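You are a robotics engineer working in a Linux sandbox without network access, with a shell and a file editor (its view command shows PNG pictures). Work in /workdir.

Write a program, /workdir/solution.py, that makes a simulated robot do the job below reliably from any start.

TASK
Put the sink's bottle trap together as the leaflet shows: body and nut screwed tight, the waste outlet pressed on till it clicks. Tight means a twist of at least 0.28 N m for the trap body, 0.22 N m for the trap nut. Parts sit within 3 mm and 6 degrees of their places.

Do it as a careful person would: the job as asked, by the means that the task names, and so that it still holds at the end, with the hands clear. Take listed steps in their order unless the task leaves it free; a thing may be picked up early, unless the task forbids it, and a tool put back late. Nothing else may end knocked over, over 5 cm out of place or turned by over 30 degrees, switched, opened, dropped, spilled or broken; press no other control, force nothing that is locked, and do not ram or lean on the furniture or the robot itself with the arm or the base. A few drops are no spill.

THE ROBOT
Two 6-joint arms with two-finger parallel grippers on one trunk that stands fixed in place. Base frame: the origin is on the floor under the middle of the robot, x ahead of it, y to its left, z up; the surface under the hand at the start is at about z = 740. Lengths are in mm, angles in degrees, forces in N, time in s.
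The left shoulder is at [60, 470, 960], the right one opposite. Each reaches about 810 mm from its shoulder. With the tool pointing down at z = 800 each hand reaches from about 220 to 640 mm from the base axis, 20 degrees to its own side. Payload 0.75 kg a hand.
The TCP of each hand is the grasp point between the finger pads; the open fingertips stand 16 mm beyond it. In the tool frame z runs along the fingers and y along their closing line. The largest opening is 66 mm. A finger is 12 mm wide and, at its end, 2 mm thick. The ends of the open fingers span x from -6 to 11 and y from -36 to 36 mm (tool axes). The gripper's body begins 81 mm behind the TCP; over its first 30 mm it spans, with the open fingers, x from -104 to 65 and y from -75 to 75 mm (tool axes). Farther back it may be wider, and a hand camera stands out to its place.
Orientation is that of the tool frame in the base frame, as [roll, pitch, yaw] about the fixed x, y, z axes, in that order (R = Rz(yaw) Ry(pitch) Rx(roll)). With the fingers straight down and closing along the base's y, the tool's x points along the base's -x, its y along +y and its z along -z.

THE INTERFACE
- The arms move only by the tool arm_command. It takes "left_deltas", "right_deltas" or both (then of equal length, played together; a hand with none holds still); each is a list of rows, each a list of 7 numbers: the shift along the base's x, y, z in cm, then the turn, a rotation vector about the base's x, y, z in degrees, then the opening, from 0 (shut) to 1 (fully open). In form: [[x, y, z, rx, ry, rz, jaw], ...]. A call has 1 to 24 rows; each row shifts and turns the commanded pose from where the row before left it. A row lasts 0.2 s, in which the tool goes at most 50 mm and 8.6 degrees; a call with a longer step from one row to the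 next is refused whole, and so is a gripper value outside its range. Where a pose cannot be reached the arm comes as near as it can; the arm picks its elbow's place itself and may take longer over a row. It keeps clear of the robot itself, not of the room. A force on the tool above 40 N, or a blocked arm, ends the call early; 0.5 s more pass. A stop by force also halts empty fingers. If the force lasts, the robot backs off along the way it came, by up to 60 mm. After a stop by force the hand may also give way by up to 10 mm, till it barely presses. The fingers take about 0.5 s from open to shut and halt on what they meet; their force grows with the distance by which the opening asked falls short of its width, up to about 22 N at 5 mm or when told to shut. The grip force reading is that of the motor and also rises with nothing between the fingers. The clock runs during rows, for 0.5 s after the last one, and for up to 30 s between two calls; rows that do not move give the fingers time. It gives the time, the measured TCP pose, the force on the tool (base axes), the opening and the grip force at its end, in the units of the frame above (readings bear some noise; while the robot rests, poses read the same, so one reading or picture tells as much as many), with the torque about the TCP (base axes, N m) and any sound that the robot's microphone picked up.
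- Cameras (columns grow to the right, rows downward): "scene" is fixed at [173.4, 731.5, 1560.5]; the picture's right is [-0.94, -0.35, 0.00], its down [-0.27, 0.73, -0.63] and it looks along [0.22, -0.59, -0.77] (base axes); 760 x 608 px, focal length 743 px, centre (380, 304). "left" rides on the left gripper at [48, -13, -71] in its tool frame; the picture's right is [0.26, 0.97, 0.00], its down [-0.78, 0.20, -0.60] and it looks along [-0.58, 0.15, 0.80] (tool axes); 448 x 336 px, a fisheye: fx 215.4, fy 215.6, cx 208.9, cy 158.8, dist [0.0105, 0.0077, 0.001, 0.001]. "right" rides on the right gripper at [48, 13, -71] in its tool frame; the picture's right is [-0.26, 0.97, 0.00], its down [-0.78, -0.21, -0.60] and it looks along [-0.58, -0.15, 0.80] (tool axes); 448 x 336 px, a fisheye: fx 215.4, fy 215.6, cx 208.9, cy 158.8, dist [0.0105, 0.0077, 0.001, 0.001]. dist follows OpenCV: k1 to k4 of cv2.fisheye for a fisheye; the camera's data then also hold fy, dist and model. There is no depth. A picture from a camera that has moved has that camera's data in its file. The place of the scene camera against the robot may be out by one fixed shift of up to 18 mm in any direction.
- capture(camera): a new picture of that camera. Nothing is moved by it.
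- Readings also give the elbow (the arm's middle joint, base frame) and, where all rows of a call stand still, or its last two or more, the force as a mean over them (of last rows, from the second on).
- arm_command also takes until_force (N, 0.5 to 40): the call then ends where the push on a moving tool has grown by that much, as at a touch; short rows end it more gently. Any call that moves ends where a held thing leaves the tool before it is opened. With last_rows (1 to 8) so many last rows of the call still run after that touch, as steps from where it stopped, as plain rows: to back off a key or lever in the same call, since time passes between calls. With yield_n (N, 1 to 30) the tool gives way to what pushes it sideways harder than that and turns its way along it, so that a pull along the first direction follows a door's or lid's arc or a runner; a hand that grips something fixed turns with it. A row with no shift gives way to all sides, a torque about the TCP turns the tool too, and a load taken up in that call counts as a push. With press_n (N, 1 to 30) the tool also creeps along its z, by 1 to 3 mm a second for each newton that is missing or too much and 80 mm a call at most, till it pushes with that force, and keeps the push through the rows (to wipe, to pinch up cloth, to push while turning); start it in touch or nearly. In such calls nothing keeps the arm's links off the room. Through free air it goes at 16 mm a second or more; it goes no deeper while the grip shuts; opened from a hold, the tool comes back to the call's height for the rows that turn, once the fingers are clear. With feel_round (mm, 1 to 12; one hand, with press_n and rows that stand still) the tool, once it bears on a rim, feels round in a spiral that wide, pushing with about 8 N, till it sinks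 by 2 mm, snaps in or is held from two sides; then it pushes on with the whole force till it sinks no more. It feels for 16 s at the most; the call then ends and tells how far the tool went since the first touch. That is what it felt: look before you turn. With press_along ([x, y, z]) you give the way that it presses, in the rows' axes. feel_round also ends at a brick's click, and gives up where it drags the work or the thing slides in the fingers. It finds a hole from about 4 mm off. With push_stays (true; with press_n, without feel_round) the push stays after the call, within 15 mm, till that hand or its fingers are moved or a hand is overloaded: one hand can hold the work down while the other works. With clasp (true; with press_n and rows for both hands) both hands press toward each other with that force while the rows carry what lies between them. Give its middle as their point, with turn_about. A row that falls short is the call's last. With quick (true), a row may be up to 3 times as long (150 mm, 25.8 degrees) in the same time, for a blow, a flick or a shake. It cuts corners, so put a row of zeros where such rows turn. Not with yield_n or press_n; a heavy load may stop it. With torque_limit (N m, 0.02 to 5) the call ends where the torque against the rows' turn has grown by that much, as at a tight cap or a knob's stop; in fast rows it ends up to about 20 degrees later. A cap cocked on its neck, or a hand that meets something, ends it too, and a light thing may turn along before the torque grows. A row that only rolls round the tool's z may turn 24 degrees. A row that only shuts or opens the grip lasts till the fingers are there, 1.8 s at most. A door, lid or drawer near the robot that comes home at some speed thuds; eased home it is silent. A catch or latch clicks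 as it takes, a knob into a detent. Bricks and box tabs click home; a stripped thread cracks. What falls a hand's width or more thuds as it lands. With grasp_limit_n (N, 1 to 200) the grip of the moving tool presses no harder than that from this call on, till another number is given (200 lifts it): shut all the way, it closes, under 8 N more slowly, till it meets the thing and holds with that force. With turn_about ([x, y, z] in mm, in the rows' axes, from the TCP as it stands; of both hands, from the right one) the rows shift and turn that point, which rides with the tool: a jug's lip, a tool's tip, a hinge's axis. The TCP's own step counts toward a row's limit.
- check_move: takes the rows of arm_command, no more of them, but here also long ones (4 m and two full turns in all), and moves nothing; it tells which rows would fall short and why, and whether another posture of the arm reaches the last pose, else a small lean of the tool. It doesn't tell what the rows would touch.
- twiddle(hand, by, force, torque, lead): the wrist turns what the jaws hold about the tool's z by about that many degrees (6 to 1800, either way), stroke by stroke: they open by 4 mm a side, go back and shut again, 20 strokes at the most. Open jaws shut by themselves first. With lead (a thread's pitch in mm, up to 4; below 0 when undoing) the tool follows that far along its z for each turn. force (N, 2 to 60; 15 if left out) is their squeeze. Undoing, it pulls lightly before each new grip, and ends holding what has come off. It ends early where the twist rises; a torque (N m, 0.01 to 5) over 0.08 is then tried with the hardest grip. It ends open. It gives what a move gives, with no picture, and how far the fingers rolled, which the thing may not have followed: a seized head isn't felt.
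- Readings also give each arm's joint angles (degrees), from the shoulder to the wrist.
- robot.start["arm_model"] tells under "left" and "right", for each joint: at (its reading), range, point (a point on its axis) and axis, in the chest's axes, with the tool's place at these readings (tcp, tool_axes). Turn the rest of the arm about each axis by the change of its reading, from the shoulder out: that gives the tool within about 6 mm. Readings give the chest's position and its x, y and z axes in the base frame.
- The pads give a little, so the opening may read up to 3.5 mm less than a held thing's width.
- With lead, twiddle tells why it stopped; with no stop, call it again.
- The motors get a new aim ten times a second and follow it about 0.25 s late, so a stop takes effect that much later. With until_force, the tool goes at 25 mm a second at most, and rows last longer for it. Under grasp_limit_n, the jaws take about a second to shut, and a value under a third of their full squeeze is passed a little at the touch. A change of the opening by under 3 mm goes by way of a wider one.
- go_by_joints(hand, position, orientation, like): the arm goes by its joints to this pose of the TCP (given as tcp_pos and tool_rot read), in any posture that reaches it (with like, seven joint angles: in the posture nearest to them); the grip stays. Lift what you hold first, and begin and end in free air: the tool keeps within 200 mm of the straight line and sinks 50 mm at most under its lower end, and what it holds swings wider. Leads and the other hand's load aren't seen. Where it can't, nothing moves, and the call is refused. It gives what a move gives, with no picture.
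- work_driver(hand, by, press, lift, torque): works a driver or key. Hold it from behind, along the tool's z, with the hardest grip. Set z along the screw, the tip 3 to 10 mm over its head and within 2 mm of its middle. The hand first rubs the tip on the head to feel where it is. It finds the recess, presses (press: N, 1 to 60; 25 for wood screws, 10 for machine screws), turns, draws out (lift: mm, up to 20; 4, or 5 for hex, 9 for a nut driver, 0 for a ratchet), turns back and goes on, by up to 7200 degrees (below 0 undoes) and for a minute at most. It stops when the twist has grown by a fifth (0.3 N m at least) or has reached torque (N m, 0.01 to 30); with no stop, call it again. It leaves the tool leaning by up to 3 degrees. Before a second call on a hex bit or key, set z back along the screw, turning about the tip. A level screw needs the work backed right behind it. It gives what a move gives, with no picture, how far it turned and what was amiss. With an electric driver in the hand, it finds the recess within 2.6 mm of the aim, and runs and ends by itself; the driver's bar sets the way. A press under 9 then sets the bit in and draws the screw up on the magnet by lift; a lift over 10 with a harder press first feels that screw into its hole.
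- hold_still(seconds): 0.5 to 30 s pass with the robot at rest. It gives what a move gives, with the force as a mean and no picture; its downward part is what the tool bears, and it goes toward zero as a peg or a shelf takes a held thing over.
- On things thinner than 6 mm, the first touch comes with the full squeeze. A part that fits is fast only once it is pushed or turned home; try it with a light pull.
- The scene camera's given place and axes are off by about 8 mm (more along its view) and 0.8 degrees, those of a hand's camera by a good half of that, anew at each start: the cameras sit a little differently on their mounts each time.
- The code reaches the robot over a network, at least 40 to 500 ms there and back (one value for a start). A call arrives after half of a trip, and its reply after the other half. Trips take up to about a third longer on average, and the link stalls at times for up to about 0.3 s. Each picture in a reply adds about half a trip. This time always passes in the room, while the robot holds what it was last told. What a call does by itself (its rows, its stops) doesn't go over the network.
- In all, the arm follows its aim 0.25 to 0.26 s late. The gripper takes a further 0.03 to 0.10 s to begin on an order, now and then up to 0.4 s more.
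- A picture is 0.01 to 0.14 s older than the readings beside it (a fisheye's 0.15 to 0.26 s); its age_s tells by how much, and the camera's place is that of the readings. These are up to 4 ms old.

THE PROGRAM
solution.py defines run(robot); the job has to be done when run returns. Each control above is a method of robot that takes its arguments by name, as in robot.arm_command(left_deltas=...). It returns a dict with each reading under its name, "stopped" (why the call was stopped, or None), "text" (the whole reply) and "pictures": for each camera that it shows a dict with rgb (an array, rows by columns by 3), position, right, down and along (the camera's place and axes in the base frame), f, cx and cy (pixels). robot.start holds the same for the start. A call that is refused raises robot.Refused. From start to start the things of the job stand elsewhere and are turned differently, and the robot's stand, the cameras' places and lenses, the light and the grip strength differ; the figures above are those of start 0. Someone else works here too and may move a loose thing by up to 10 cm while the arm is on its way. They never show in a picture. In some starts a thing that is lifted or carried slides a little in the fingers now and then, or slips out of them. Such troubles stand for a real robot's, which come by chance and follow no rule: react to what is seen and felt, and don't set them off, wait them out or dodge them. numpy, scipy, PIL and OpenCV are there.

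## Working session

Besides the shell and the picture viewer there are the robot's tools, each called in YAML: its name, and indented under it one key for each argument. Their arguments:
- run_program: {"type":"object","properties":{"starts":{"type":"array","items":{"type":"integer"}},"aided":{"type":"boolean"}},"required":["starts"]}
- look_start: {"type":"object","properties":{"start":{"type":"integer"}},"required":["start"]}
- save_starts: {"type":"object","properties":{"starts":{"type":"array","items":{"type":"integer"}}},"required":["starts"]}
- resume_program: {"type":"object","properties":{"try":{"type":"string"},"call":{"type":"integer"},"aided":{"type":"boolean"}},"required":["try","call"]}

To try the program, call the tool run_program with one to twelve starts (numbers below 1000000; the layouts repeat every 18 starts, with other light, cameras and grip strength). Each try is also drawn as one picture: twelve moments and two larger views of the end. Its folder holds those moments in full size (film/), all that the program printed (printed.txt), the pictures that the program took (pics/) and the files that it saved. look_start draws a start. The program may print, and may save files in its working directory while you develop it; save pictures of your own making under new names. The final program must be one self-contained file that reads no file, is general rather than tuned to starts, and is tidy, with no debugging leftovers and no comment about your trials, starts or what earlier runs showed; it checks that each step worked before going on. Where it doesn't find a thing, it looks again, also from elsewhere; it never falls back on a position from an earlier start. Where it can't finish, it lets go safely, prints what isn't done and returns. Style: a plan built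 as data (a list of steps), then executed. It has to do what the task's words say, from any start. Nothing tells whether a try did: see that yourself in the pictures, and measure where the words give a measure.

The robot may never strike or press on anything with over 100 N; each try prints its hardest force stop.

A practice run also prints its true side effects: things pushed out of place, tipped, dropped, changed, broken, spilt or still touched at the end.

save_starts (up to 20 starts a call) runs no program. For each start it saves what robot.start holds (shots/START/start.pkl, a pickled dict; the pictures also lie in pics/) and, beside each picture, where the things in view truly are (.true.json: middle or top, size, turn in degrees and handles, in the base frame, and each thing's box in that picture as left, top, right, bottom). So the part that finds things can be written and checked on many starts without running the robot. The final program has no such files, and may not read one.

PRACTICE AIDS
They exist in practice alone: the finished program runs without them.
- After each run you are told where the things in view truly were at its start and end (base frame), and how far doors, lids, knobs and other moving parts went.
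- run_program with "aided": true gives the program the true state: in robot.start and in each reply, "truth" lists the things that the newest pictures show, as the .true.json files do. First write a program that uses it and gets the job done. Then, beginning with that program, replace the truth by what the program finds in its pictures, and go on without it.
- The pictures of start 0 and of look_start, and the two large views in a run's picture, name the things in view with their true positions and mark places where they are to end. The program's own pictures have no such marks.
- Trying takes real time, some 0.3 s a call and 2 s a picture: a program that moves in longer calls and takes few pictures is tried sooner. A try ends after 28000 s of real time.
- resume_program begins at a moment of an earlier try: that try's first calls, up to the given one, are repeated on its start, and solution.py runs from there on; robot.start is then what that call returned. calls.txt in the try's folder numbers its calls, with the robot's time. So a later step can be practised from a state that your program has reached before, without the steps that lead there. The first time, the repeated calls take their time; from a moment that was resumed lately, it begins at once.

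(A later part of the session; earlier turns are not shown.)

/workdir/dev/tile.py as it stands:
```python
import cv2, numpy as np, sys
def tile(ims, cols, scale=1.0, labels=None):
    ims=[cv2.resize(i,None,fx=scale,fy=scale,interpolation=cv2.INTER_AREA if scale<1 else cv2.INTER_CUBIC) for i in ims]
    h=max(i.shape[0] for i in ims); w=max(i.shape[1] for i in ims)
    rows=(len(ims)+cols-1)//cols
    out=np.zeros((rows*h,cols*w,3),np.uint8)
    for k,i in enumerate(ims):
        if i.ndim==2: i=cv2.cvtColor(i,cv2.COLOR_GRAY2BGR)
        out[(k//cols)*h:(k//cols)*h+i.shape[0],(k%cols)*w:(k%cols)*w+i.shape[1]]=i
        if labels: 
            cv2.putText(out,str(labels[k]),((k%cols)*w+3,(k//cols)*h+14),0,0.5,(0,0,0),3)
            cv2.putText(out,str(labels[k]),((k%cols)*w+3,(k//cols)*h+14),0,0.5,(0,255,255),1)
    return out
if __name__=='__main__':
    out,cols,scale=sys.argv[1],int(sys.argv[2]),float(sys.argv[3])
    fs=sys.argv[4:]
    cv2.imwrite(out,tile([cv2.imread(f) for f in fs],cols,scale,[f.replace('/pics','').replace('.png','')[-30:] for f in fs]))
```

run_program:
  starts: [600,601,602,603,604,605,606,607,608,609,610,611]

```text
start 600: the program ran to its end; ended at 1118 s after 578 calls; force stops 0; side effects: none; picture: runs/035_start600/film.png
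truly, at the start (base frame, mm): trap cup middle [317.0, -11.0, 773.0], turned 124.0 degrees; black trap seal middle [391.0, 270.0, 754.0], turned -96.0 degrees; inlet pipe middle [436.0, 31.0, 790.0], turned -102.0 degrees; red washer middle [310.0, 71.0, 744.0], turned -147.0 degrees; waste sieve middle [382.0, -234.0, 762.0], turned -43.0 degrees; trap body middle [548.0, 177.0, 786.0], turned 30.0 degrees; trap nut middle [627.0, -141.0, 752.0], turned -23.0 degrees; waste outlet middle [567.0, -324.0, 761.0], turned 58.0 degrees; blue tray middle [452.0, 228.0, 746.0], turned -96.0 degrees; blue tray middle [458.0, -175.0, 746.0], turned -90.0 degrees; bottle trap leaflet middle [751.0, 127.0, 873.0], turned -82.0 degrees
truly, at the end (base frame, mm): trap cup middle [341.0, -13.0, 773.0], turned 71.0 degrees; black trap seal middle [341.0, -13.0, 794.0], turned -109.0 degrees; inlet pipe middle [341.0, -13.0, 886.0], turned -83.0 degrees; waste sieve middle [341.0, -12.0, 959.0], turned -73.0 degrees; trap body middle [350.0, -24.0, 838.0], turned -52.0 degrees; trap nut middle [341.0, -13.0, 881.0], turned 30.0 degrees; waste outlet middle [341.0, -13.0, 941.0], turned 99.0 degrees; blue tray middle [452.0, 228.0, 746.0], turned -96.0 degrees; blue tray middle [458.0, -175.0, 746.0], turned -90.0 degrees
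The body is tightened with 0.42 N m.
The nut is tightened with 0.37 N m.
The bottle trap is put together.

start 601: the program ran to its end; ended at 999 s after 490 calls; force stops 0; side effects: none; picture: runs/035_start601/film.png
truly, at the start (base frame, mm): trap cup middle [296.0, 179.0, 773.0], turned 90.0 degrees; black trap seal middle [260.0, 401.0, 754.0], turned -83.0 degrees; inlet pipe middle [455.0, 187.0, 790.0], turned 140.0 degrees; red washer middle [318.0, 321.0, 748.0], turned -104.0 degrees; waste sieve middle [405.0, 115.0, 758.0], turned 129.0 degrees; trap body middle [359.0, 500.0, 782.0], turned -135.0 degrees; trap nut middle [527.0, 24.0, 752.0], turned 100.0 degrees; waste outlet middle [444.0, -146.0, 761.0], turned 6.0 degrees; blue tray middle [358.0, -25.0, 746.0], turned -90.0 degrees; blue tray middle [328.0, 374.0, 746.0], turned -83.0 degrees; bottle trap leaflet middle [660.0, 312.0, 873.0], turned -106.0 degrees
truly, at the end (base frame, mm): trap cup middle [342.0, 15.0, 777.0], turned -46.0 degrees; black trap seal middle [341.0, 15.0, 798.0], turned 133.0 degrees; inlet pipe middle [341.0, 15.0, 890.0], turned 116.0 degrees; waste sieve middle [341.0, 15.0, 963.0], turned 141.0 degrees; trap body middle [347.0, 29.0, 842.0], turned 68.0 degrees; trap nut middle [342.0, 15.0, 885.0], turned 41.0 degrees; waste outlet middle [341.0, 15.0, 945.0], turned -7.0 degrees; blue tray middle [329.0, 374.0, 746.0], turned -83.0 degrees; bottle trap leaflet middle [660.0, 312.0, 873.0], turned -106.0 degrees; blue tray middle [359.0, -26.0, 746.0], turned -90.0 degrees
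The body is tightened with 0.55 N m.
The nut is tightened with 0.39 N m.
The bottle trap is put together.

start 602: the program ran to its end; ended at 1190 s after 681 calls; force stops 0; side effects: none; picture: runs/035_start602/film.png
truly, at the start (base frame, mm): trap cup middle [463.0, 209.0, 773.0], turned -28.0 degrees; black trap seal middle [266.0, 414.0, 754.0], turned -94.0 degrees; inlet pipe middle [372.0, 234.0, 790.0], turned -29.0 degrees; red washer middle [405.0, 107.0, 744.0], turned 162.0 degrees; waste sieve middle [345.0, -8.0, 762.0], turned -29.0 degrees; trap body middle [376.0, 320.0, 786.0], turned 173.0 degrees; trap nut middle [310.0, 87.0, 752.0], turned 108.0 degrees; waste outlet middle [506.0, -116.0, 761.0], turned -4.0 degrees; blue tray middle [358.0, -25.0, 746.0], turned -90.0 degrees; blue tray middle [329.0, 375.0, 746.0], turned -94.0 degrees; bottle trap leaflet middle [646.0, 311.0, 873.0], turned -92.0 degrees
truly, at the end (base frame, mm): trap cup middle [359.0, -165.0, 773.0], turned -145.0 degrees; black trap seal middle [359.0, -165.0, 794.0], turned 180.0 degrees; inlet pipe middle [359.0, -165.0, 886.0], turned -74.0 degrees; waste sieve middle [359.0, -165.0, 959.0], turned -40.0 degrees; trap body middle [367.0, -177.0, 838.0], turned -56.0 degrees; trap nut middle [359.0, -165.0, 881.0], turned 60.0 degrees; waste outlet middle [359.0, -165.0, 941.0], turned 51.0 degrees; blue tray middle [329.0, 375.0, 746.0], turned -94.0 degrees; bottle trap leaflet middle [646.0, 311.0, 873.0], turned -92.0 degrees; blue tray middle [363.0, -26.0, 746.0], turned -90.0 degrees
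The body is tightened with 0.44 N m.
The nut is tightened with 0.35 N m.
The bottle trap is put together.

start 603: the program ran to its end; ended at 1028 s after 611 calls; force stops 0; side effects: none; picture: runs/035_start603/film.png
truly, at the start (base frame, mm): trap cup middle [388.0, 147.0, 773.0], turned -169.0 degrees; black trap seal middle [341.0, 361.0, 754.0], turned -93.0 degrees; inlet pipe middle [612.0, -89.0, 790.0], turned -156.0 degrees; red washer middle [292.0, 211.0, 744.0], turned 61.0 degrees; waste sieve middle [423.0, -184.0, 758.0], turned -168.0 degrees; trap body middle [420.0, 255.0, 786.0], turned -20.0 degrees; trap nut middle [563.0, -208.0, 752.0], turned -85.0 degrees; waste outlet middle [579.0, 110.0, 761.0], turned -175.0 degrees; blue tray middle [404.0, 323.0, 746.0], turned -93.0 degrees; blue tray middle [458.0, -75.0, 746.0], turned -90.0 degrees
truly, at the end (base frame, mm): trap cup middle [369.0, 63.0, 773.0], turned -60.0 degrees; black trap seal middle [368.0, 63.0, 794.0], turned 62.0 degrees; inlet pipe middle [368.0, 63.0, 886.0], turned -135.0 degrees; waste sieve middle [368.0, 63.0, 959.0], turned 166.0 degrees; trap body middle [374.0, 77.0, 838.0], turned 69.0 degrees; trap nut middle [369.0, 63.0, 881.0], turned -96.0 degrees; waste outlet middle [368.0, 63.0, 941.0], turned 168.0 degrees; blue tray middle [404.0, 323.0, 746.0], turned -93.0 degrees; blue tray middle [458.0, -75.0, 746.0], turned -90.0 degrees
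The body is tightened with 0.44 N m.
The nut is tightened with 0.38 N m.
The bottle trap is put together.

start 604: the program ran to its end; ended at 966 s after 605 calls; force stops 0; side effects: none; picture: runs/035_start604/film.png
truly, at the start (base frame, mm): trap cup middle [523.0, 5.0, 773.0], turned 81.0 degrees; black trap seal middle [337.0, 316.0, 754.0], turned -88.0 degrees; inlet pipe middle [302.0, 27.0, 790.0], turned 137.0 degrees; red washer middle [516.0, 146.0, 744.0], turned -91.0 degrees; waste sieve middle [389.0, 28.0, 758.0], turned -137.0 degrees; trap body middle [443.0, 346.0, 786.0], turned 2.0 degrees; trap nut middle [357.0, 109.0, 752.0], turned -123.0 degrees; waste outlet middle [570.0, -106.0, 761.0], turned 43.0 degrees; blue tray middle [347.0, -145.0, 746.0], turned -96.0 degrees; blue tray middle [403.0, 283.0, 746.0], turned -88.0 degrees; bottle trap leaflet middle [717.0, 203.0, 873.0], turned -88.0 degrees
truly, at the end (base frame, mm): trap cup middle [409.0, -172.0, 777.0], turned 104.0 degrees; black trap seal middle [408.0, -172.0, 798.0], turned 124.0 degrees; inlet pipe middle [409.0, -172.0, 890.0], turned 112.0 degrees; waste sieve middle [409.0, -171.0, 963.0], turned -154.0 degrees; trap body middle [418.0, -183.0, 842.0], turned -51.0 degrees; trap nut middle [409.0, -172.0, 885.0], turned -169.0 degrees; waste outlet middle [409.0, -172.0, 945.0], turned 48.0 degrees; blue tray middle [403.0, 283.0, 746.0], turned -88.0 degrees; blue tray middle [349.0, -146.0, 746.0], turned -95.0 degrees
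The body is tightened with 0.55 N m.
The nut is tightened with 0.40 N m.
The bottle trap is put together.

start 605: the program ran to its end; ended at 975 s after 589 calls; force stops 0; side effects: none; picture: runs/035_start605/film.png
truly, at the start (base frame, mm): trap cup middle [595.0, 206.0, 773.0], turned -126.0 degrees; black trap seal middle [450.0, 434.0, 754.0], turned -94.0 degrees; inlet pipe middle [451.0, -58.0, 794.0], turned 131.0 degrees; red washer middle [428.0, 246.0, 744.0], turned 168.0 degrees; waste sieve middle [385.0, 132.0, 758.0], turned 103.0 degrees; trap body middle [600.0, 432.0, 786.0], turned -19.0 degrees; trap nut middle [461.0, -171.0, 752.0], turned 34.0 degrees; waste outlet middle [523.0, -51.0, 765.0], turned 91.0 degrees; blue tray middle [518.0, -22.0, 746.0], turned -90.0 degrees
truly, at the end (base frame, mm): trap cup middle [342.0, -5.0, 773.0], turned -10.0 degrees; black trap seal middle [343.0, -5.0, 794.0], turned 85.0 degrees; waste sieve middle [343.0, -6.0, 959.0], turned 90.0 degrees; trap body middle [348.0, 8.0, 838.0], turned 67.0 degrees; trap nut middle [342.0, -5.0, 881.0], turned 147.0 degrees; waste outlet middle [342.0, -5.0, 941.0], turned 107.0 degrees; blue tray middle [512.0, 395.0, 746.0], turned -94.0 degrees
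The body is tightened with 0.48 N m.
The nut is tightened with 0.40 N m.
The bottle trap is put together.

start 606: the program ran to its end; ended at 935 s after 571 calls; force stops 0; side effects: none; picture: runs/035_start606/film.png
truly, at the start (base frame, mm): trap cup middle [512.0, 49.0, 773.0], turned 14.0 degrees; black trap seal middle [366.0, 317.0, 754.0], turned -96.0 degrees; inlet pipe middle [555.0, -107.0, 790.0], turned 172.0 degrees; red washer middle [304.0, 118.0, 744.0], turned -44.0 degrees; waste sieve middle [424.0, -79.0, 762.0], turned -180.0 degrees; trap body middle [401.0, 96.0, 782.0], turned 43.0 degrees; trap nut middle [283.0, 14.0, 752.0], turned 72.0 degrees; waste outlet middle [527.0, -283.0, 761.0], turned 81.0 degrees; blue tray middle [427.0, 275.0, 746.0], turned -96.0 degrees; blue tray middle [408.0, -125.0, 746.0], turned -90.0 degrees; bottle trap leaflet middle [706.0, 223.0, 873.0], turned -82.0 degrees
truly, at the end (base frame, mm): trap cup middle [339.0, -165.0, 777.0], turned -51.0 degrees; black trap seal middle [339.0, -165.0, 798.0], turned 21.0 degrees; inlet pipe middle [338.0, -165.0, 890.0], turned -176.0 degrees; waste sieve middle [339.0, -165.0, 963.0], turned 164.0 degrees; trap body middle [347.0, -177.0, 842.0], turned -56.0 degrees; trap nut middle [339.0, -165.0, 885.0], turned 48.0 degrees; waste outlet middle [338.0, -165.0, 945.0], turned 106.0 degrees; blue tray middle [408.0, -125.0, 746.0], turned -90.0 degrees
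The body is tightened with 0.50 N m.
The nut is tightened with 0.36 N m.
The bottle trap is put together.

start 607: the program ran to its end; ended at 1034 s after 617 calls; force stops 0; side effects: none; picture: runs/035_start607/film.png
truly, at the start (base frame, mm): trap cup middle [396.0, 90.0, 773.0], turned 177.0 degrees; black trap seal middle [284.0, 345.0, 754.0], turned -88.0 degrees; inlet pipe middle [443.0, -189.0, 790.0], turned -138.0 degrees; red washer middle [234.0, 153.0, 744.0], turned 23.0 degrees; waste sieve middle [301.0, 43.0, 758.0], turned -135.0 degrees; trap body middle [400.0, 299.0, 786.0], turned 100.0 degrees; trap nut middle [475.0, 127.0, 752.0], turned -169.0 degrees; waste outlet middle [333.0, -204.0, 761.0], turned 87.0 degrees; blue tray middle [351.0, 312.0, 746.0], turned -88.0 degrees; blue tray middle [358.0, -75.0, 746.0], turned -90.0 degrees; bottle trap leaflet middle [654.0, 253.0, 873.0], turned -90.0 degrees
truly, at the end (base frame, mm): trap cup middle [397.0, 64.0, 773.0], turned -174.0 degrees; black trap seal middle [397.0, 64.0, 794.0], turned -83.0 degrees; inlet pipe middle [397.0, 64.0, 886.0], turned -111.0 degrees; waste sieve middle [397.0, 63.0, 959.0], turned -124.0 degrees; trap body middle [403.0, 77.0, 838.0], turned 67.0 degrees; trap nut middle [397.0, 64.0, 881.0], turned -105.0 degrees; waste outlet middle [397.0, 64.0, 941.0], turned 68.0 degrees; blue tray middle [351.0, 312.0, 746.0], turned -88.0 degrees; bottle trap leaflet middle [654.0, 253.0, 873.0], turned -90.0 degrees; blue tray middle [358.0, -75.0, 746.0], turned -90.0 degrees
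The body is tightened with 0.46 N m.
The nut is tightened with 0.42 N m.
The bottle trap is put together.

start 608: the program ran to its end; ended at 942 s after 543 calls; force stops 0; side effects: none; picture: runs/035_start608/film.png
truly, at the start (base frame, mm): trap cup middle [312.0, 80.0, 773.0], turned 30.0 degrees; black trap seal middle [293.0, 343.0, 754.0], turned -86.0 degrees; inlet pipe middle [446.0, 126.0, 790.0], turned 86.0 degrees; red washer middle [300.0, 161.0, 744.0], turned 88.0 degrees; waste sieve middle [455.0, -226.0, 758.0], turned 112.0 degrees; trap body middle [356.0, 252.0, 786.0], turned -173.0 degrees; trap nut middle [509.0, -31.0, 752.0], turned 143.0 degrees; waste outlet middle [349.0, -243.0, 761.0], turned -165.0 degrees; blue tray middle [361.0, 313.0, 746.0], turned -86.0 degrees; blue tray middle [317.0, -68.0, 746.0], turned -88.0 degrees; bottle trap leaflet middle [671.0, 260.0, 873.0], turned -102.0 degrees
truly, at the end (base frame, mm): trap cup middle [361.0, 78.0, 773.0], turned -89.0 degrees; black trap seal middle [361.0, 78.0, 794.0], turned -160.0 degrees; inlet pipe middle [360.0, 79.0, 886.0], turned 42.0 degrees; waste sieve middle [361.0, 78.0, 959.0], turned 137.0 degrees; trap body middle [366.0, 92.0, 838.0], turned 70.0 degrees; trap nut middle [361.0, 78.0, 881.0], turned 166.0 degrees; waste outlet middle [360.0, 79.0, 941.0], turned -111.0 degrees; blue tray middle [361.0, 313.0, 746.0], turned -86.0 degrees; blue tray middle [317.0, -68.0, 746.0], turned -88.0 degrees; bottle trap leaflet middle [671.0, 260.0, 873.0], turned -102.0 degrees
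The body is tightened with 0.44 N m.
The nut is tightened with 0.37 N m.
The bottle trap is put together.

start 609: the program ran to its end; ended at 1321 s after 760 calls; force stops 0; side effects: none; picture: runs/035_start609/film.png
truly, at the start (base frame, mm): trap cup middle [459.0, 2.0, 773.0], turned -41.0 degrees; black trap seal middle [307.0, 259.0, 754.0], turned -80.0 degrees; inlet pipe middle [357.0, -214.0, 794.0], turned 81.0 degrees; red washer middle [211.0, 15.0, 744.0], turned 88.0 degrees; waste sieve middle [392.0, -335.0, 758.0], turned -102.0 degrees; trap body middle [413.0, 267.0, 786.0], turned 38.0 degrees; trap nut middle [337.0, 41.0, 752.0], turned -98.0 degrees; waste outlet middle [527.0, -222.0, 761.0], turned 13.0 degrees; blue tray middle [358.0, -175.0, 746.0], turned -90.0 degrees; blue tray middle [377.0, 236.0, 746.0], turned -80.0 degrees; bottle trap leaflet middle [670.0, 129.0, 873.0], turned -88.0 degrees
truly, at the end (base frame, mm): trap cup middle [444.0, 80.0, 773.0], turned -38.0 degrees; black trap seal middle [448.0, 126.0, 765.0], turned 4.0 degrees; inlet pipe middle [357.0, -214.0, 794.0], turned 81.0 degrees; red washer middle [211.0, 15.0, 744.0], turned 88.0 degrees; waste sieve middle [392.0, -335.0, 758.0], turned -102.0 degrees; trap body middle [413.0, 267.0, 786.0], turned 38.0 degrees; trap nut middle [337.0, 41.0, 752.0], turned -98.0 degrees; waste outlet middle [527.0, -222.0, 761.0], turned 13.0 degrees; blue tray middle [377.0, 236.0, 746.0], turned -80.0 degrees; blue tray middle [358.0, -175.0, 746.0], turned -90.0 degrees
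While trying to lay the seal on the cup: the left arm stopped short: stopped in row 22 (left hand): the held thing left the tool; the commanded pose is now the measured one.
While trying to lay the seal on the cup: the seal can't be seen.
While trying to lay the seal on the cup: the seal can't be seen.
While trying to lay the seal on the cup: the seal can't be seen.
While trying to lay the seal on the cup: the seal can't be seen.
While trying to lay the seal on the cup: the seal can't be seen.
Not done: lay the seal on the cup; screw the body on; tighten the body; put the pipe in; slide the washer down the pipe; screw the nut on; tighten the nut; press the outlet on; put the sieve in.

start 610: the program ran to its end; ended at 1017 s after 616 calls; force stops 0; side effects: none; picture: runs/035_start610/film.png
truly, at the start (base frame, mm): trap cup middle [327.0, 172.0, 773.0], turned -84.0 degrees; black trap seal middle [402.0, 371.0, 754.0], turned -94.0 degrees; inlet pipe middle [540.0, 77.0, 790.0], turned -17.0 degrees; red washer middle [337.0, 61.0, 744.0], turned -107.0 degrees; waste sieve middle [425.0, -60.0, 762.0], turned 112.0 degrees; trap body middle [455.0, 120.0, 782.0], turned -74.0 degrees; trap nut middle [462.0, -231.0, 752.0], turned -74.0 degrees; waste outlet middle [555.0, 151.0, 761.0], turned -100.0 degrees; blue tray middle [453.0, -78.0, 746.0], turned -91.0 degrees; blue tray middle [464.0, 332.0, 746.0], turned -94.0 degrees
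truly, at the end (base frame, mm): trap cup middle [342.0, 198.0, 773.0], turned 87.0 degrees; inlet pipe middle [342.0, 198.0, 886.0], turned -21.0 degrees; waste sieve middle [342.0, 197.0, 959.0], turned 123.0 degrees; trap body middle [346.0, 212.0, 838.0], turned 73.0 degrees; trap nut middle [342.0, 198.0, 881.0], turned -131.0 degrees; waste outlet middle [342.0, 198.0, 941.0], turned -143.0 degrees; blue tray middle [464.0, 332.0, 746.0], turned -94.0 degrees; blue tray middle [453.0, -78.0, 746.0], turned -91.0 degrees
The body is tightened with 0.47 N m.
The nut is tightened with 0.39 N m.
While trying to press the outlet on: the left arm stopped short: out of reach.
The bottle trap is put together.

start 611: the program ran to its end; ended at 1120 s after 571 calls; force stops 0; side effects: none; picture: runs/035_start611/film.png
truly, at the start (base frame, mm): trap cup middle [491.0, 200.0, 773.0], turned 139.0 degrees; black trap seal middle [356.0, 432.0, 754.0], turned -93.0 degrees; inlet pipe middle [575.0, -33.0, 790.0], turned 118.0 degrees; red washer middle [346.0, 241.0, 744.0], turned -63.0 degrees; waste sieve middle [291.0, 146.0, 758.0], turned 154.0 degrees; trap body middle [459.0, 447.0, 786.0], turned 86.0 degrees; trap nut middle [423.0, -189.0, 752.0], turned 116.0 degrees; waste outlet middle [397.0, 156.0, 761.0], turned -78.0 degrees; blue tray middle [408.0, -25.0, 746.0], turned -90.0 degrees; blue tray middle [419.0, 393.0, 746.0], turned -93.0 degrees
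truly, at the end (base frame, mm): trap cup middle [344.0, -3.0, 777.0], turned 157.0 degrees; black trap seal middle [344.0, -3.0, 798.0], turned -161.0 degrees; inlet pipe middle [344.0, -3.0, 890.0], turned -106.0 degrees; waste sieve middle [344.0, -3.0, 963.0], turned 150.0 degrees; trap body middle [349.0, 11.0, 842.0], turned 70.0 degrees; trap nut middle [344.0, -3.0, 885.0], turned -116.0 degrees; waste outlet middle [344.0, -3.0, 945.0], turned -95.0 degrees; blue tray middle [419.0, 393.0, 746.0], turned -93.0 degrees; bottle trap leaflet middle [706.0, 287.0, 873.0], turned -101.0 degrees; blue tray middle [409.0, -25.0, 746.0], turned -90.0 degrees
The body is tightened with 0.51 N m.
The nut is tightened with 0.38 N m.
The bottle trap is put together.
```

```bash
cd /workdir; ls runs/035_start609/pics/*.png | sed -n '20,45p' | xargs -n1 basename | tr '\n' ' '; rm -f view/*; python3 dev/tile.py view/s.png 4 0.8 $(ls runs/035_start609/pics/*.png | sed -n "25,36p")
```

```text
047_right.png 050_right.png 056_left.png 063_left.png 075_left.png 085_left.png 088_left.png 092_left.png 117_left.png 119_left.png 122_left.png 126_left.png 130_left.png 133_left.png 136_left.png 140_left.png 143_left.png 149_right.png 152_right.png 155_right.png 161_left.png 164_left.png 167_left.png 171_left.png 174_left.png 177_left.png 
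```

View /workdir/view/s.png

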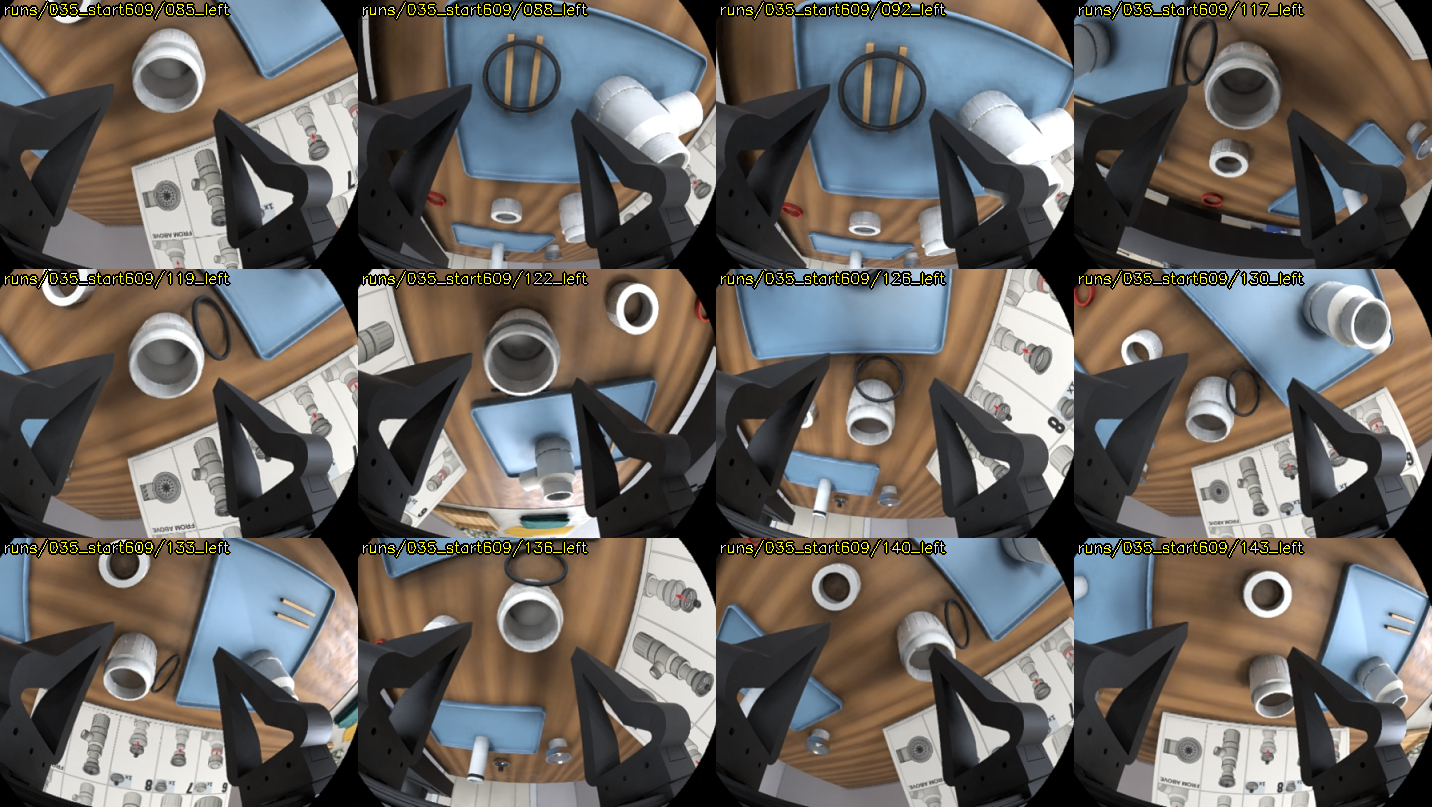

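```bash
cd /workdir && ls && wc -l src/*.py solution.py && cmp solution.py build/final.py
```

```text
build
dev
old
pics
runs
shots
solution.py
src
src_019
src_020
src_024
src_025
src_026
src_029
src_031
src_032
src_034
src_035
start0
state_c0.pkl
view
    16 src/00_head.py
    83 src/10_geometry.py
   247 src/20_arm.py
    84 src/30_shapes.py
    25 src/31_profiles.py
    14 src/32_parts.py
   264 src/40_vision.py
   164 src/45_spotting.py
    66 src/50_rig.py
   157 src/55_bench.py
   448 src/60_handling.py
   439 src/70_assembly.py
    53 src/90_plan.py
  2048 solution.py
  4108 total
```

```bash
cd /workdir && cat runs/035_start609/printed.txt | head -40; ls runs/035_start609 | head; ls runs/035_start609/pics | wc -l; head -150 runs/035_start609/calls.txt | cut -c1-140 | tail -100
```

```text
While trying to lay the seal on the cup: the left arm stopped short: stopped in row 22 (left hand): the held thing left the tool; the commanded pose is now the measured one.
While trying to lay the seal on the cup: the seal can't be seen.
While trying to lay the seal on the cup: the seal can't be seen.
While trying to lay the seal on the cup: the seal can't be seen.
While trying to lay the seal on the cup: the seal can't be seen.
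While trying to lay the seal on the cup: the seal can't be seen.
Not done: lay the seal on the cup; screw the body on; tighten the body; put the pipe in; slide the washer down the pipe; screw the nut on; tighten the nut; press the outlet on; put the sieve in.
calls.txt
film
film.png
pics
printed.txt
solution.py
522
51 113.0 s arm_command
52 114.2 s arm_command
53 115.5 s arm_command
54 116.7 s arm_command
55 118.0 s arm_command
56 119.2 s arm_command
57 120.9 s arm_command
58 122.6 s arm_command
59 126.8 s arm_command
60 127.0 s capture
61 128.6 s arm_command
62 130.7 s arm_command
63 132.2 s arm_command
64 133.4 s arm_command
65 134.9 s arm_command
66 136.7 s arm_command
67 137.7 s arm_command
68 137.9 s capture
69 138.5 s check_move
70 143.1 s arm_command
71 143.3 s capture
72 145.1 s arm_command
73 146.3 s arm_command
74 146.5 s capture
75 148.1 s arm_command
76 149.3 s arm_command
77 150.6 s arm_command
78 151.8 s arm_command
79 153.0 s arm_command
80 154.3 s arm_command
81 155.5 s arm_command
82 156.8 s arm_command
83 158.0 s arm_command
84 159.4 s arm_command
85 164.7 s arm_command
86 165.9 s arm_command
87 167.7 s arm_command
88 172.3 s arm_command
89 173.2 s go_by_joints
90 174.4 s arm_command
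91 175.4 s arm_command
92 176.3 s go_by_joints
93 181.8 s arm_command
94 186.2 s arm_command
95 186.3 s capture
96 191.2 s arm_command
97 191.3 s capture
98 196.0 s arm_command
99 196.1 s capture
100 196.6 s check_move
101 202.2 s arm_command
102 204.1 s arm_command
103 204.2 s capture
104 204.4 s check_move
105 207.5 s arm_command
106 207.6 s capture
107 207.9 s check_move
108 210.7 s arm_command
109 210.8 s capture
110 211.8 s check_move
111 216.2 s arm_command
112 216.3 s capture
113 216.6 s check_move
114 219.1 s arm_command
115 219.2 s capture
116 219.4 s check_move
117 221.9 s arm_command
118 222.0 s capture
119 229.1 s arm_command
120 229.2 s check_move
121 234.7 s arm_command
122 235.5 s arm_command
123 235.6 s capture
124 235.9 s check_move
125 238.5 s arm_command
126 238.6 s capture
127 238.9 s check_move
128 241.5 s arm_command
129 241.7 s capture
130 249.5 s arm_command
131 250.3 s arm_command
132 250.4 s check_move
133 255.5 s arm_command
134 255.6 s capture
135 255.9 s check_move
136 258.3 s arm_command
137 258.5 s capture
138 258.7 s check_move
139 261.2 s arm_command
140 261.3 s capture
141 263.4 s check_move
142 268.7 s arm_command
143 268.8 s capture
144 269.0 s check_move
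145 271.7 s arm_command
146 271.8 s capture
147 272.1 s check_move
148 274.7 s arm_command
149 274.8 s capture
150 282.4 s arm_command
```

```bash
cd /workdir; cat src/00_head.py src/32_parts.py src/45_spotting.py src/90_plan.py
```

```text
"""Assembles the sink's bottle trap with two arms, guided by the hand cameras.

Lengths are in mm and angles in degrees; poses are 4 x 4 matrices in the base frame.
"""
from collections import namedtuple
from contextlib import suppress
from copy import copy
from itertools import islice, product

import cv2
import numpy as np
from scipy.spatial.transform import Rotation


class Failed(Exception):
    """A step did not work out."""
# grip: height of the fingertips on the part; width: its width there; waists: such pairs for a part that has fallen;
# ahead: how far beyond the stack it is held for the camera to see past it;
# ring: inner and outer radius, height and stuff of the ring by which it is spotted.
Part = namedtuple("Part", "grip width waists ahead ring")
PARTS = {
    "cup": Part(38, 57, [(38, 57), (16, 57)], 0, (21.8, 24.3, 65.8, WHITE)),
    "seal": Part(-1.5, 57.5, [], -20, (25.6, 29.2, 2, BLACK)),
    "body": Part(72, 38.7, [(76, 38.7), (10, 58)], 42, (16.4, 19.9, 83.8, WHITE)),
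    "pipe": Part(72, 30.8, [(62, 30.8), (30, 30.8)], 20, (13.6, 15.8, 99.5, WHITE)),
    "washer": Part(2, 38.3, [], 10, (16.4, 19.8, 5, RED)),
    "nut": Part(9, 47.5, [(12, 47.5)], 22, (16.6, 24.3, 23.4, WHITE)),
    "outlet": Part(27, 57.5, [(39, 58.5), (9, 39.3)], 25, (24.9, 29.5, 42, STEEL)),
    "sieve": Part(25, 12.6, [(12, 43)], 12, (19.8, 21.8, 16, STEEL)),
}
# ---------------------------------------------------------------- finding the parts

TABLE = 740.0
TRAY_FLOOR, TRAY_RIM, STICKS = 4.0, 13.0, 12.0
CELL = 2.5
FLOOR = np.dstack(np.meshgrid(np.arange(150, 800, CELL), np.arange(-550, 650, CELL), TABLE, indexing="ij"))


def usual_lift(name):
    return STICKS if name == "seal" else TRAY_FLOOR / 2


def from_above(view, image, height):
    """A picture laid onto the plane at this height over the table; NaN where it shows nothing."""
    pixels = view.pixels(FLOOR + height * UP)
    return np.where(view.shows(pixels), sample(image.astype(np.float32), pixels), np.float32("nan"))


def ring_scores(view, name):
    """For each cell of the floor, how much the picture looks as if the part's ring stood there (0 to 1)."""
    inner, outer, height, stuff = PARTS[name].ring
    if stuff == STEEL:
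        tests = [(-300 * np.abs(view.warmth), inner, outer + 4, np.positive),
                 (view.image[..., 1], outer - 1.5, outer + 1.5, np.abs)]
    else:
        image = 400 * view.redness if stuff == RED else view.image @ COLOUR_STEPS[AIR, stuff]
        tests = [(image, (inner + outer) / 2, beside, np.positive) for beside in (inner - 2, outer + 2)]
    steps = []
    for image, *radii, sense in tests:
        plan = from_above(view, image, usual_lift(name) + height)
        for angle in np.radians(np.arange(0, 360, 22.5)):
            on, off = (cv2.warpAffine(plan, np.c_[np.eye(2), np.array([np.cos(angle), np.sin(angle)]) * r / CELL],
                                      plan.shape[::-1], borderValue=np.nan) for r in radii)
            steps.append(np.fmax(sense(on - off) / (np.abs(on - off) + 20), -0.1))
    return np.maximum(np.mean(steps, 0), 0)


def amid_table(view):
    """The cells of the floor round which this picture shows a fair share of table or tray."""
    warmth = from_above(view, view.warmth, 0)
    ground, shown = (cv2.blur(np.float32(cells), (41, 41))
                     for cells in ((warmth > WOOD) | (warmth < BLUE), np.isfinite(warmth)))
    return ground > 0.3 * shown + 0.02


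def best_cells(score, count):
    peaks = np.flatnonzero((score == cv2.dilate(score, np.ones((15, 15)))) & (score > 0))
    return FLOOR.reshape(-1, 3)[peaks[np.argsort(-score.flat[peaks])[:count]]]


def has_colour(view, name, thing):
    """Whether the picture is red at the thing if, and only if, that part is."""
    red = np.percentile(sample(view.redness, view.pixels(thing.skin()[None])), 80) > REDNESS
    return red == (PARTS[name].ring[3] == RED)


def sighting(view, name, foot):
    """How well the picture bears out the part standing near a place, and where its ring's middle then is."""
    thing, height = Thing(solids_of(name)[:1], shift(*foot + usual_lift(name) * UP)), PARTS[name].ring[2]
    shifts = grid((4.5, 1.5), (4.5, 1.5), (0, 1))
    thing.pose = shift(*shifts[search(view, thing, shifts).argmax()]) @ thing.pose
    fit([view], [thing], [(thing, thing.pose @ shift(z=height), [2, 2, 1, 6, 6, 4])], reaches=(2.5, 1.5))
    share, count = agreement(view, thing)
    return share * min(1.0, count / 20) * has_colour(view, name, thing), on_axis(thing.pose, height)


def plain_sightings(views):
    """(view, name, the ring's middle in the camera's frame) for parts that single pictures show plainly."""
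    seen = []
    for name in ("cup", "seal", "body", "pipe", "washer", "nut"):
        found = [(view, *sighting(view, name, foot)) for view in views
                 for foot in best_cells(ring_scores(view, name) * amid_table(view), 2)]
        found = [(view, share, point) for view, share, point in found if share > 0.62]
        groups = [[f for f in found if norm(f[2] - point) < 40] for _, _, point in found]
        best = max(groups, key=lambda group: sum(share - 0.55 for _, share, _ in group), default=[])
        seen += [(view, name, apply(inv(view.pose), point)) for view, _, point in best]
    return seen


def candidates(views, name, allowed):
    """(how sure, foot) of the places where all these pictures together may show the part standing."""
    found = []
    for foot in best_cells(allowed * sum(ring_scores(view, name) ** 2 for view in views), 5):
        ring = foot + (usual_lift(name) + PARTS[name].ring[2]) * UP + grid((15, 15), (15, 15), (0, 1))[None]
        near = sorted((v for v in views if v.shows(v.pixels(ring)).mean() > 0.7),
                      key=lambda v: norm(v.pose[:3, 3] - foot))[:5]
        seen = sorted((sighting(view, name, foot) for view in near), key=lambda s: -s[0])[:max(2, len(near) - 1)]
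        if seen:
            shares, points = zip(*seen)
            found.append(((sum(shares) + 0.15) / (len(seen) + 0.4), np.r_[np.median(points, 0)[:2], TABLE]))
    return found


def find_spout(views, thing, others=(), step=4):
    """Turns the thing about its axis till its spout is where the pictures show it."""
    spout = Thing([pair for pair in thing.solids if pair[0] is SHAPES["body"][1]], thing.pose)
    rest = Thing([pair for pair in thing.solids if pair[0] is not SHAPES["body"][1]], thing.pose)

    def score(pose):
        spout.pose = pose
        seen = [agreement(view, spout, [rest, *others]) for view in views]
        return sum((share - 0.25) * np.sqrt(count) for share, count in seen)

    thing.pose = max((thing.pose @ turn(z=angle) for angle in range(0, 360, step)), key=score)


def attitudes(name):
    """Turns of a part, about 15 degrees apart, that cover the ways in which it can stand, lean or lie."""
    for lean in range(0, 181 if PARTS[name].waists else 31, 15):
        for heading in np.linspace(0, 360, int(24 * np.sin(np.radians(lean))) + 1, endpoint=False):
            yield turn(z=heading) @ turn(y=lean)


def recognise(views, name, floor, others):
    """(how sure, pose) for the way of standing or lying near this point in which close pictures show the part."""
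    thing, core, guesses, found = Thing(solids_of(name), None), Thing(solids_of(name)[:1], None), [], []
    shifts = np.vstack([grid((42, 3), (42, 3), (0, 1)) + lift * UP for lift in (2, 9)])
    for core.pose in attitudes(name):
        core.lay(floor)
        score = sum(search(view, core, shifts, others, 2.5, 60) for view in views)
        guesses.append((score.max(), shift(*shifts[score.argmax()]) @ core.pose))
    for _, core.pose in [guesses[0], guesses[-1], *sorted(guesses[1:-1], key=lambda guess: -guess[0])[:10]]:
        pivot, copies = shift(*on_axis(core.pose, SHAPES[name][0].middle)), [copy(view) for view in views]
        fit(views, [core], [(core, pivot, [6, 6, 6, 4, 4, 4])], others, (5, 4, 3))
        thing.pose = core.pose
        if name == "body":
            find_spout(views, thing, others, 12)
        fit(copies, [thing], [(thing, pivot, [4, 4, 4, 3, 3, 3])]
            + [(view, view.pose, [0.2, 0.2, 0.2, 0.5, 0.5, 0.5]) for view in copies], others)
        seen = [(*agreement(view, thing, others), has_colour(view, name, thing)) for view in copies]
        off_ground = max(abs(thing.skin()[:, 2].min() - TABLE - STICKS / 2) - 9, 0)
        share = np.prod(seen, 1).sum() / (np.sum(seen, 0)[1] + 15)
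        found.append((share + 0.03 * (lean_of(thing.pose) < 5) - 0.03 * off_ground, thing.pose))
    #D say('  recognise', name, sorted({(int(100 * s), round(lean_of(p), -1)) for s, p in found})[:-6:-1], tr(name)); thing.pose = best_of(found); [pic('rec', v, [thing], k) for k, v in enumerate(views[::-1])]
    return max(found, key=lambda guess: guess[0])


def calibrate(arms, views, seen):
    """Finds the joint offsets with which all pictures agree on where the parts stand.

    seen lists (view, name, the ring's middle in the camera's frame).
    """
    names = sorted({name for _, name, _ in seen})
    first = np.array([[*np.median([apply(v.pose, p)[:2] for v, n, p in seen if n == name], 0),
                       TABLE + usual_lift(name) + PARTS[name].ring[2]] for name in names])

    def residuals(x):
        for arm, offset in zip(arms, x[:12].reshape(2, 6)):
            arm.offset = offset
        drift = []
        for view in views:
            tool = view.arm.forward(view.joints + view.arm.offset)
            view.pose = tool @ view.arm.mount
            drift.append((tool - view.arm.forward(view.joints))[:3, 3] / 12)
        places = dict(zip(names, first + x[12:].reshape(-1, 3)))
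        errors = [(apply(inv(view.pose), places[name]) - point, point) for view, name, point in seen]
        errors = np.concatenate([(e - 0.85 * (e @ unit(p)) * unit(p)) * 200 / norm(p) for e, p in errors] + drift)
        return errors, np.ones(len(errors))

    spread = np.r_[np.tile([1.5, 1.5, 2, 4, 3, 4], 2), np.tile([50, 50, 2], len(names))]
    x = np.zeros(len(spread))
    for scale in (20, 8, 4, 2):
        x, _ = solve(residuals, x, spread, scale)
    residuals(x)
# ---------------------------------------------------------------- the plan

# Heights are those of the part's foot over the cup's: where it meets the rim, rests at first and sits in the end.
Step = namedtuple("Step", "title action details")
PLAN = [
    Step("find the parts", Fitter.survey, {}),
    Step("stand the cup ready", Fitter.stand_cup, {}),
    Step("lay the seal on the cup", Fitter.insert, dict(name="seal", rim=66, seat=52)),
    Step("screw the body on", Fitter.screw_on, dict(name="body", rim=66, rest=64.5, seat=56, tilts=(0,))),
    Step("tighten the body", Fitter.tighten, dict(name="body", height=50, twist=0.28)),
    Step("put the pipe in", Fitter.insert, dict(name="pipe", rim=140, seat=96)),
    Step("slide the washer down the pipe", Fitter.insert, dict(name="washer", rim=196, seat=140)),
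    Step("screw the nut on", Fitter.screw_on, dict(name="nut", rim=175, rest=136.5, seat=129, tilts=TILTS)),
    Step("tighten the nut", Fitter.tighten, dict(name="nut", height=9, twist=0.22)),
    Step("press the outlet on", Fitter.press_on, dict(name="outlet", rim=196, rest=184, seat=180)),
    Step("put the sieve in", Fitter.insert, dict(name="sieve", rim=222, seat=200)),
]
ATTEMPTS = 6
# Pictures that show too little can also leave a computation without data.
TROUBLES = (Failed, ValueError, IndexError, cv2.error)


def clear_hands(fitter):
    for _ in range(ATTEMPTS):
        try:
            return fitter.clear_hands()
        except TROUBLES as trouble:
            print(f"While clearing the hands: {trouble}.")
            #D say('TROUBLE clearing', trouble)


def carry_out(fitter, step):
    """Tries a step till it has worked, with the hands cleared in between; tells whether it has."""
    for _ in range(ATTEMPTS):
        try:
            fitter.get_ready()
            step.action(fitter, **step.details)
            return True
        except TROUBLES as trouble:
            print(f"While trying to {step.title}: {trouble}.")
            #D say('TROUBLE', trouble); save(fitter, 'c%d' % S['calls'])
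            clear_hands(fitter)
    return False


def run(robot):
    fitter = Fitter(robot)
    for number, step in enumerate(PLAN):
        if not carry_out(fitter, step):
            print("Not done:", "; ".join(step.title for step in PLAN[number:]) + ".")
            return
    clear_hands(fitter)
    print("The bottle trap is put together.")
```

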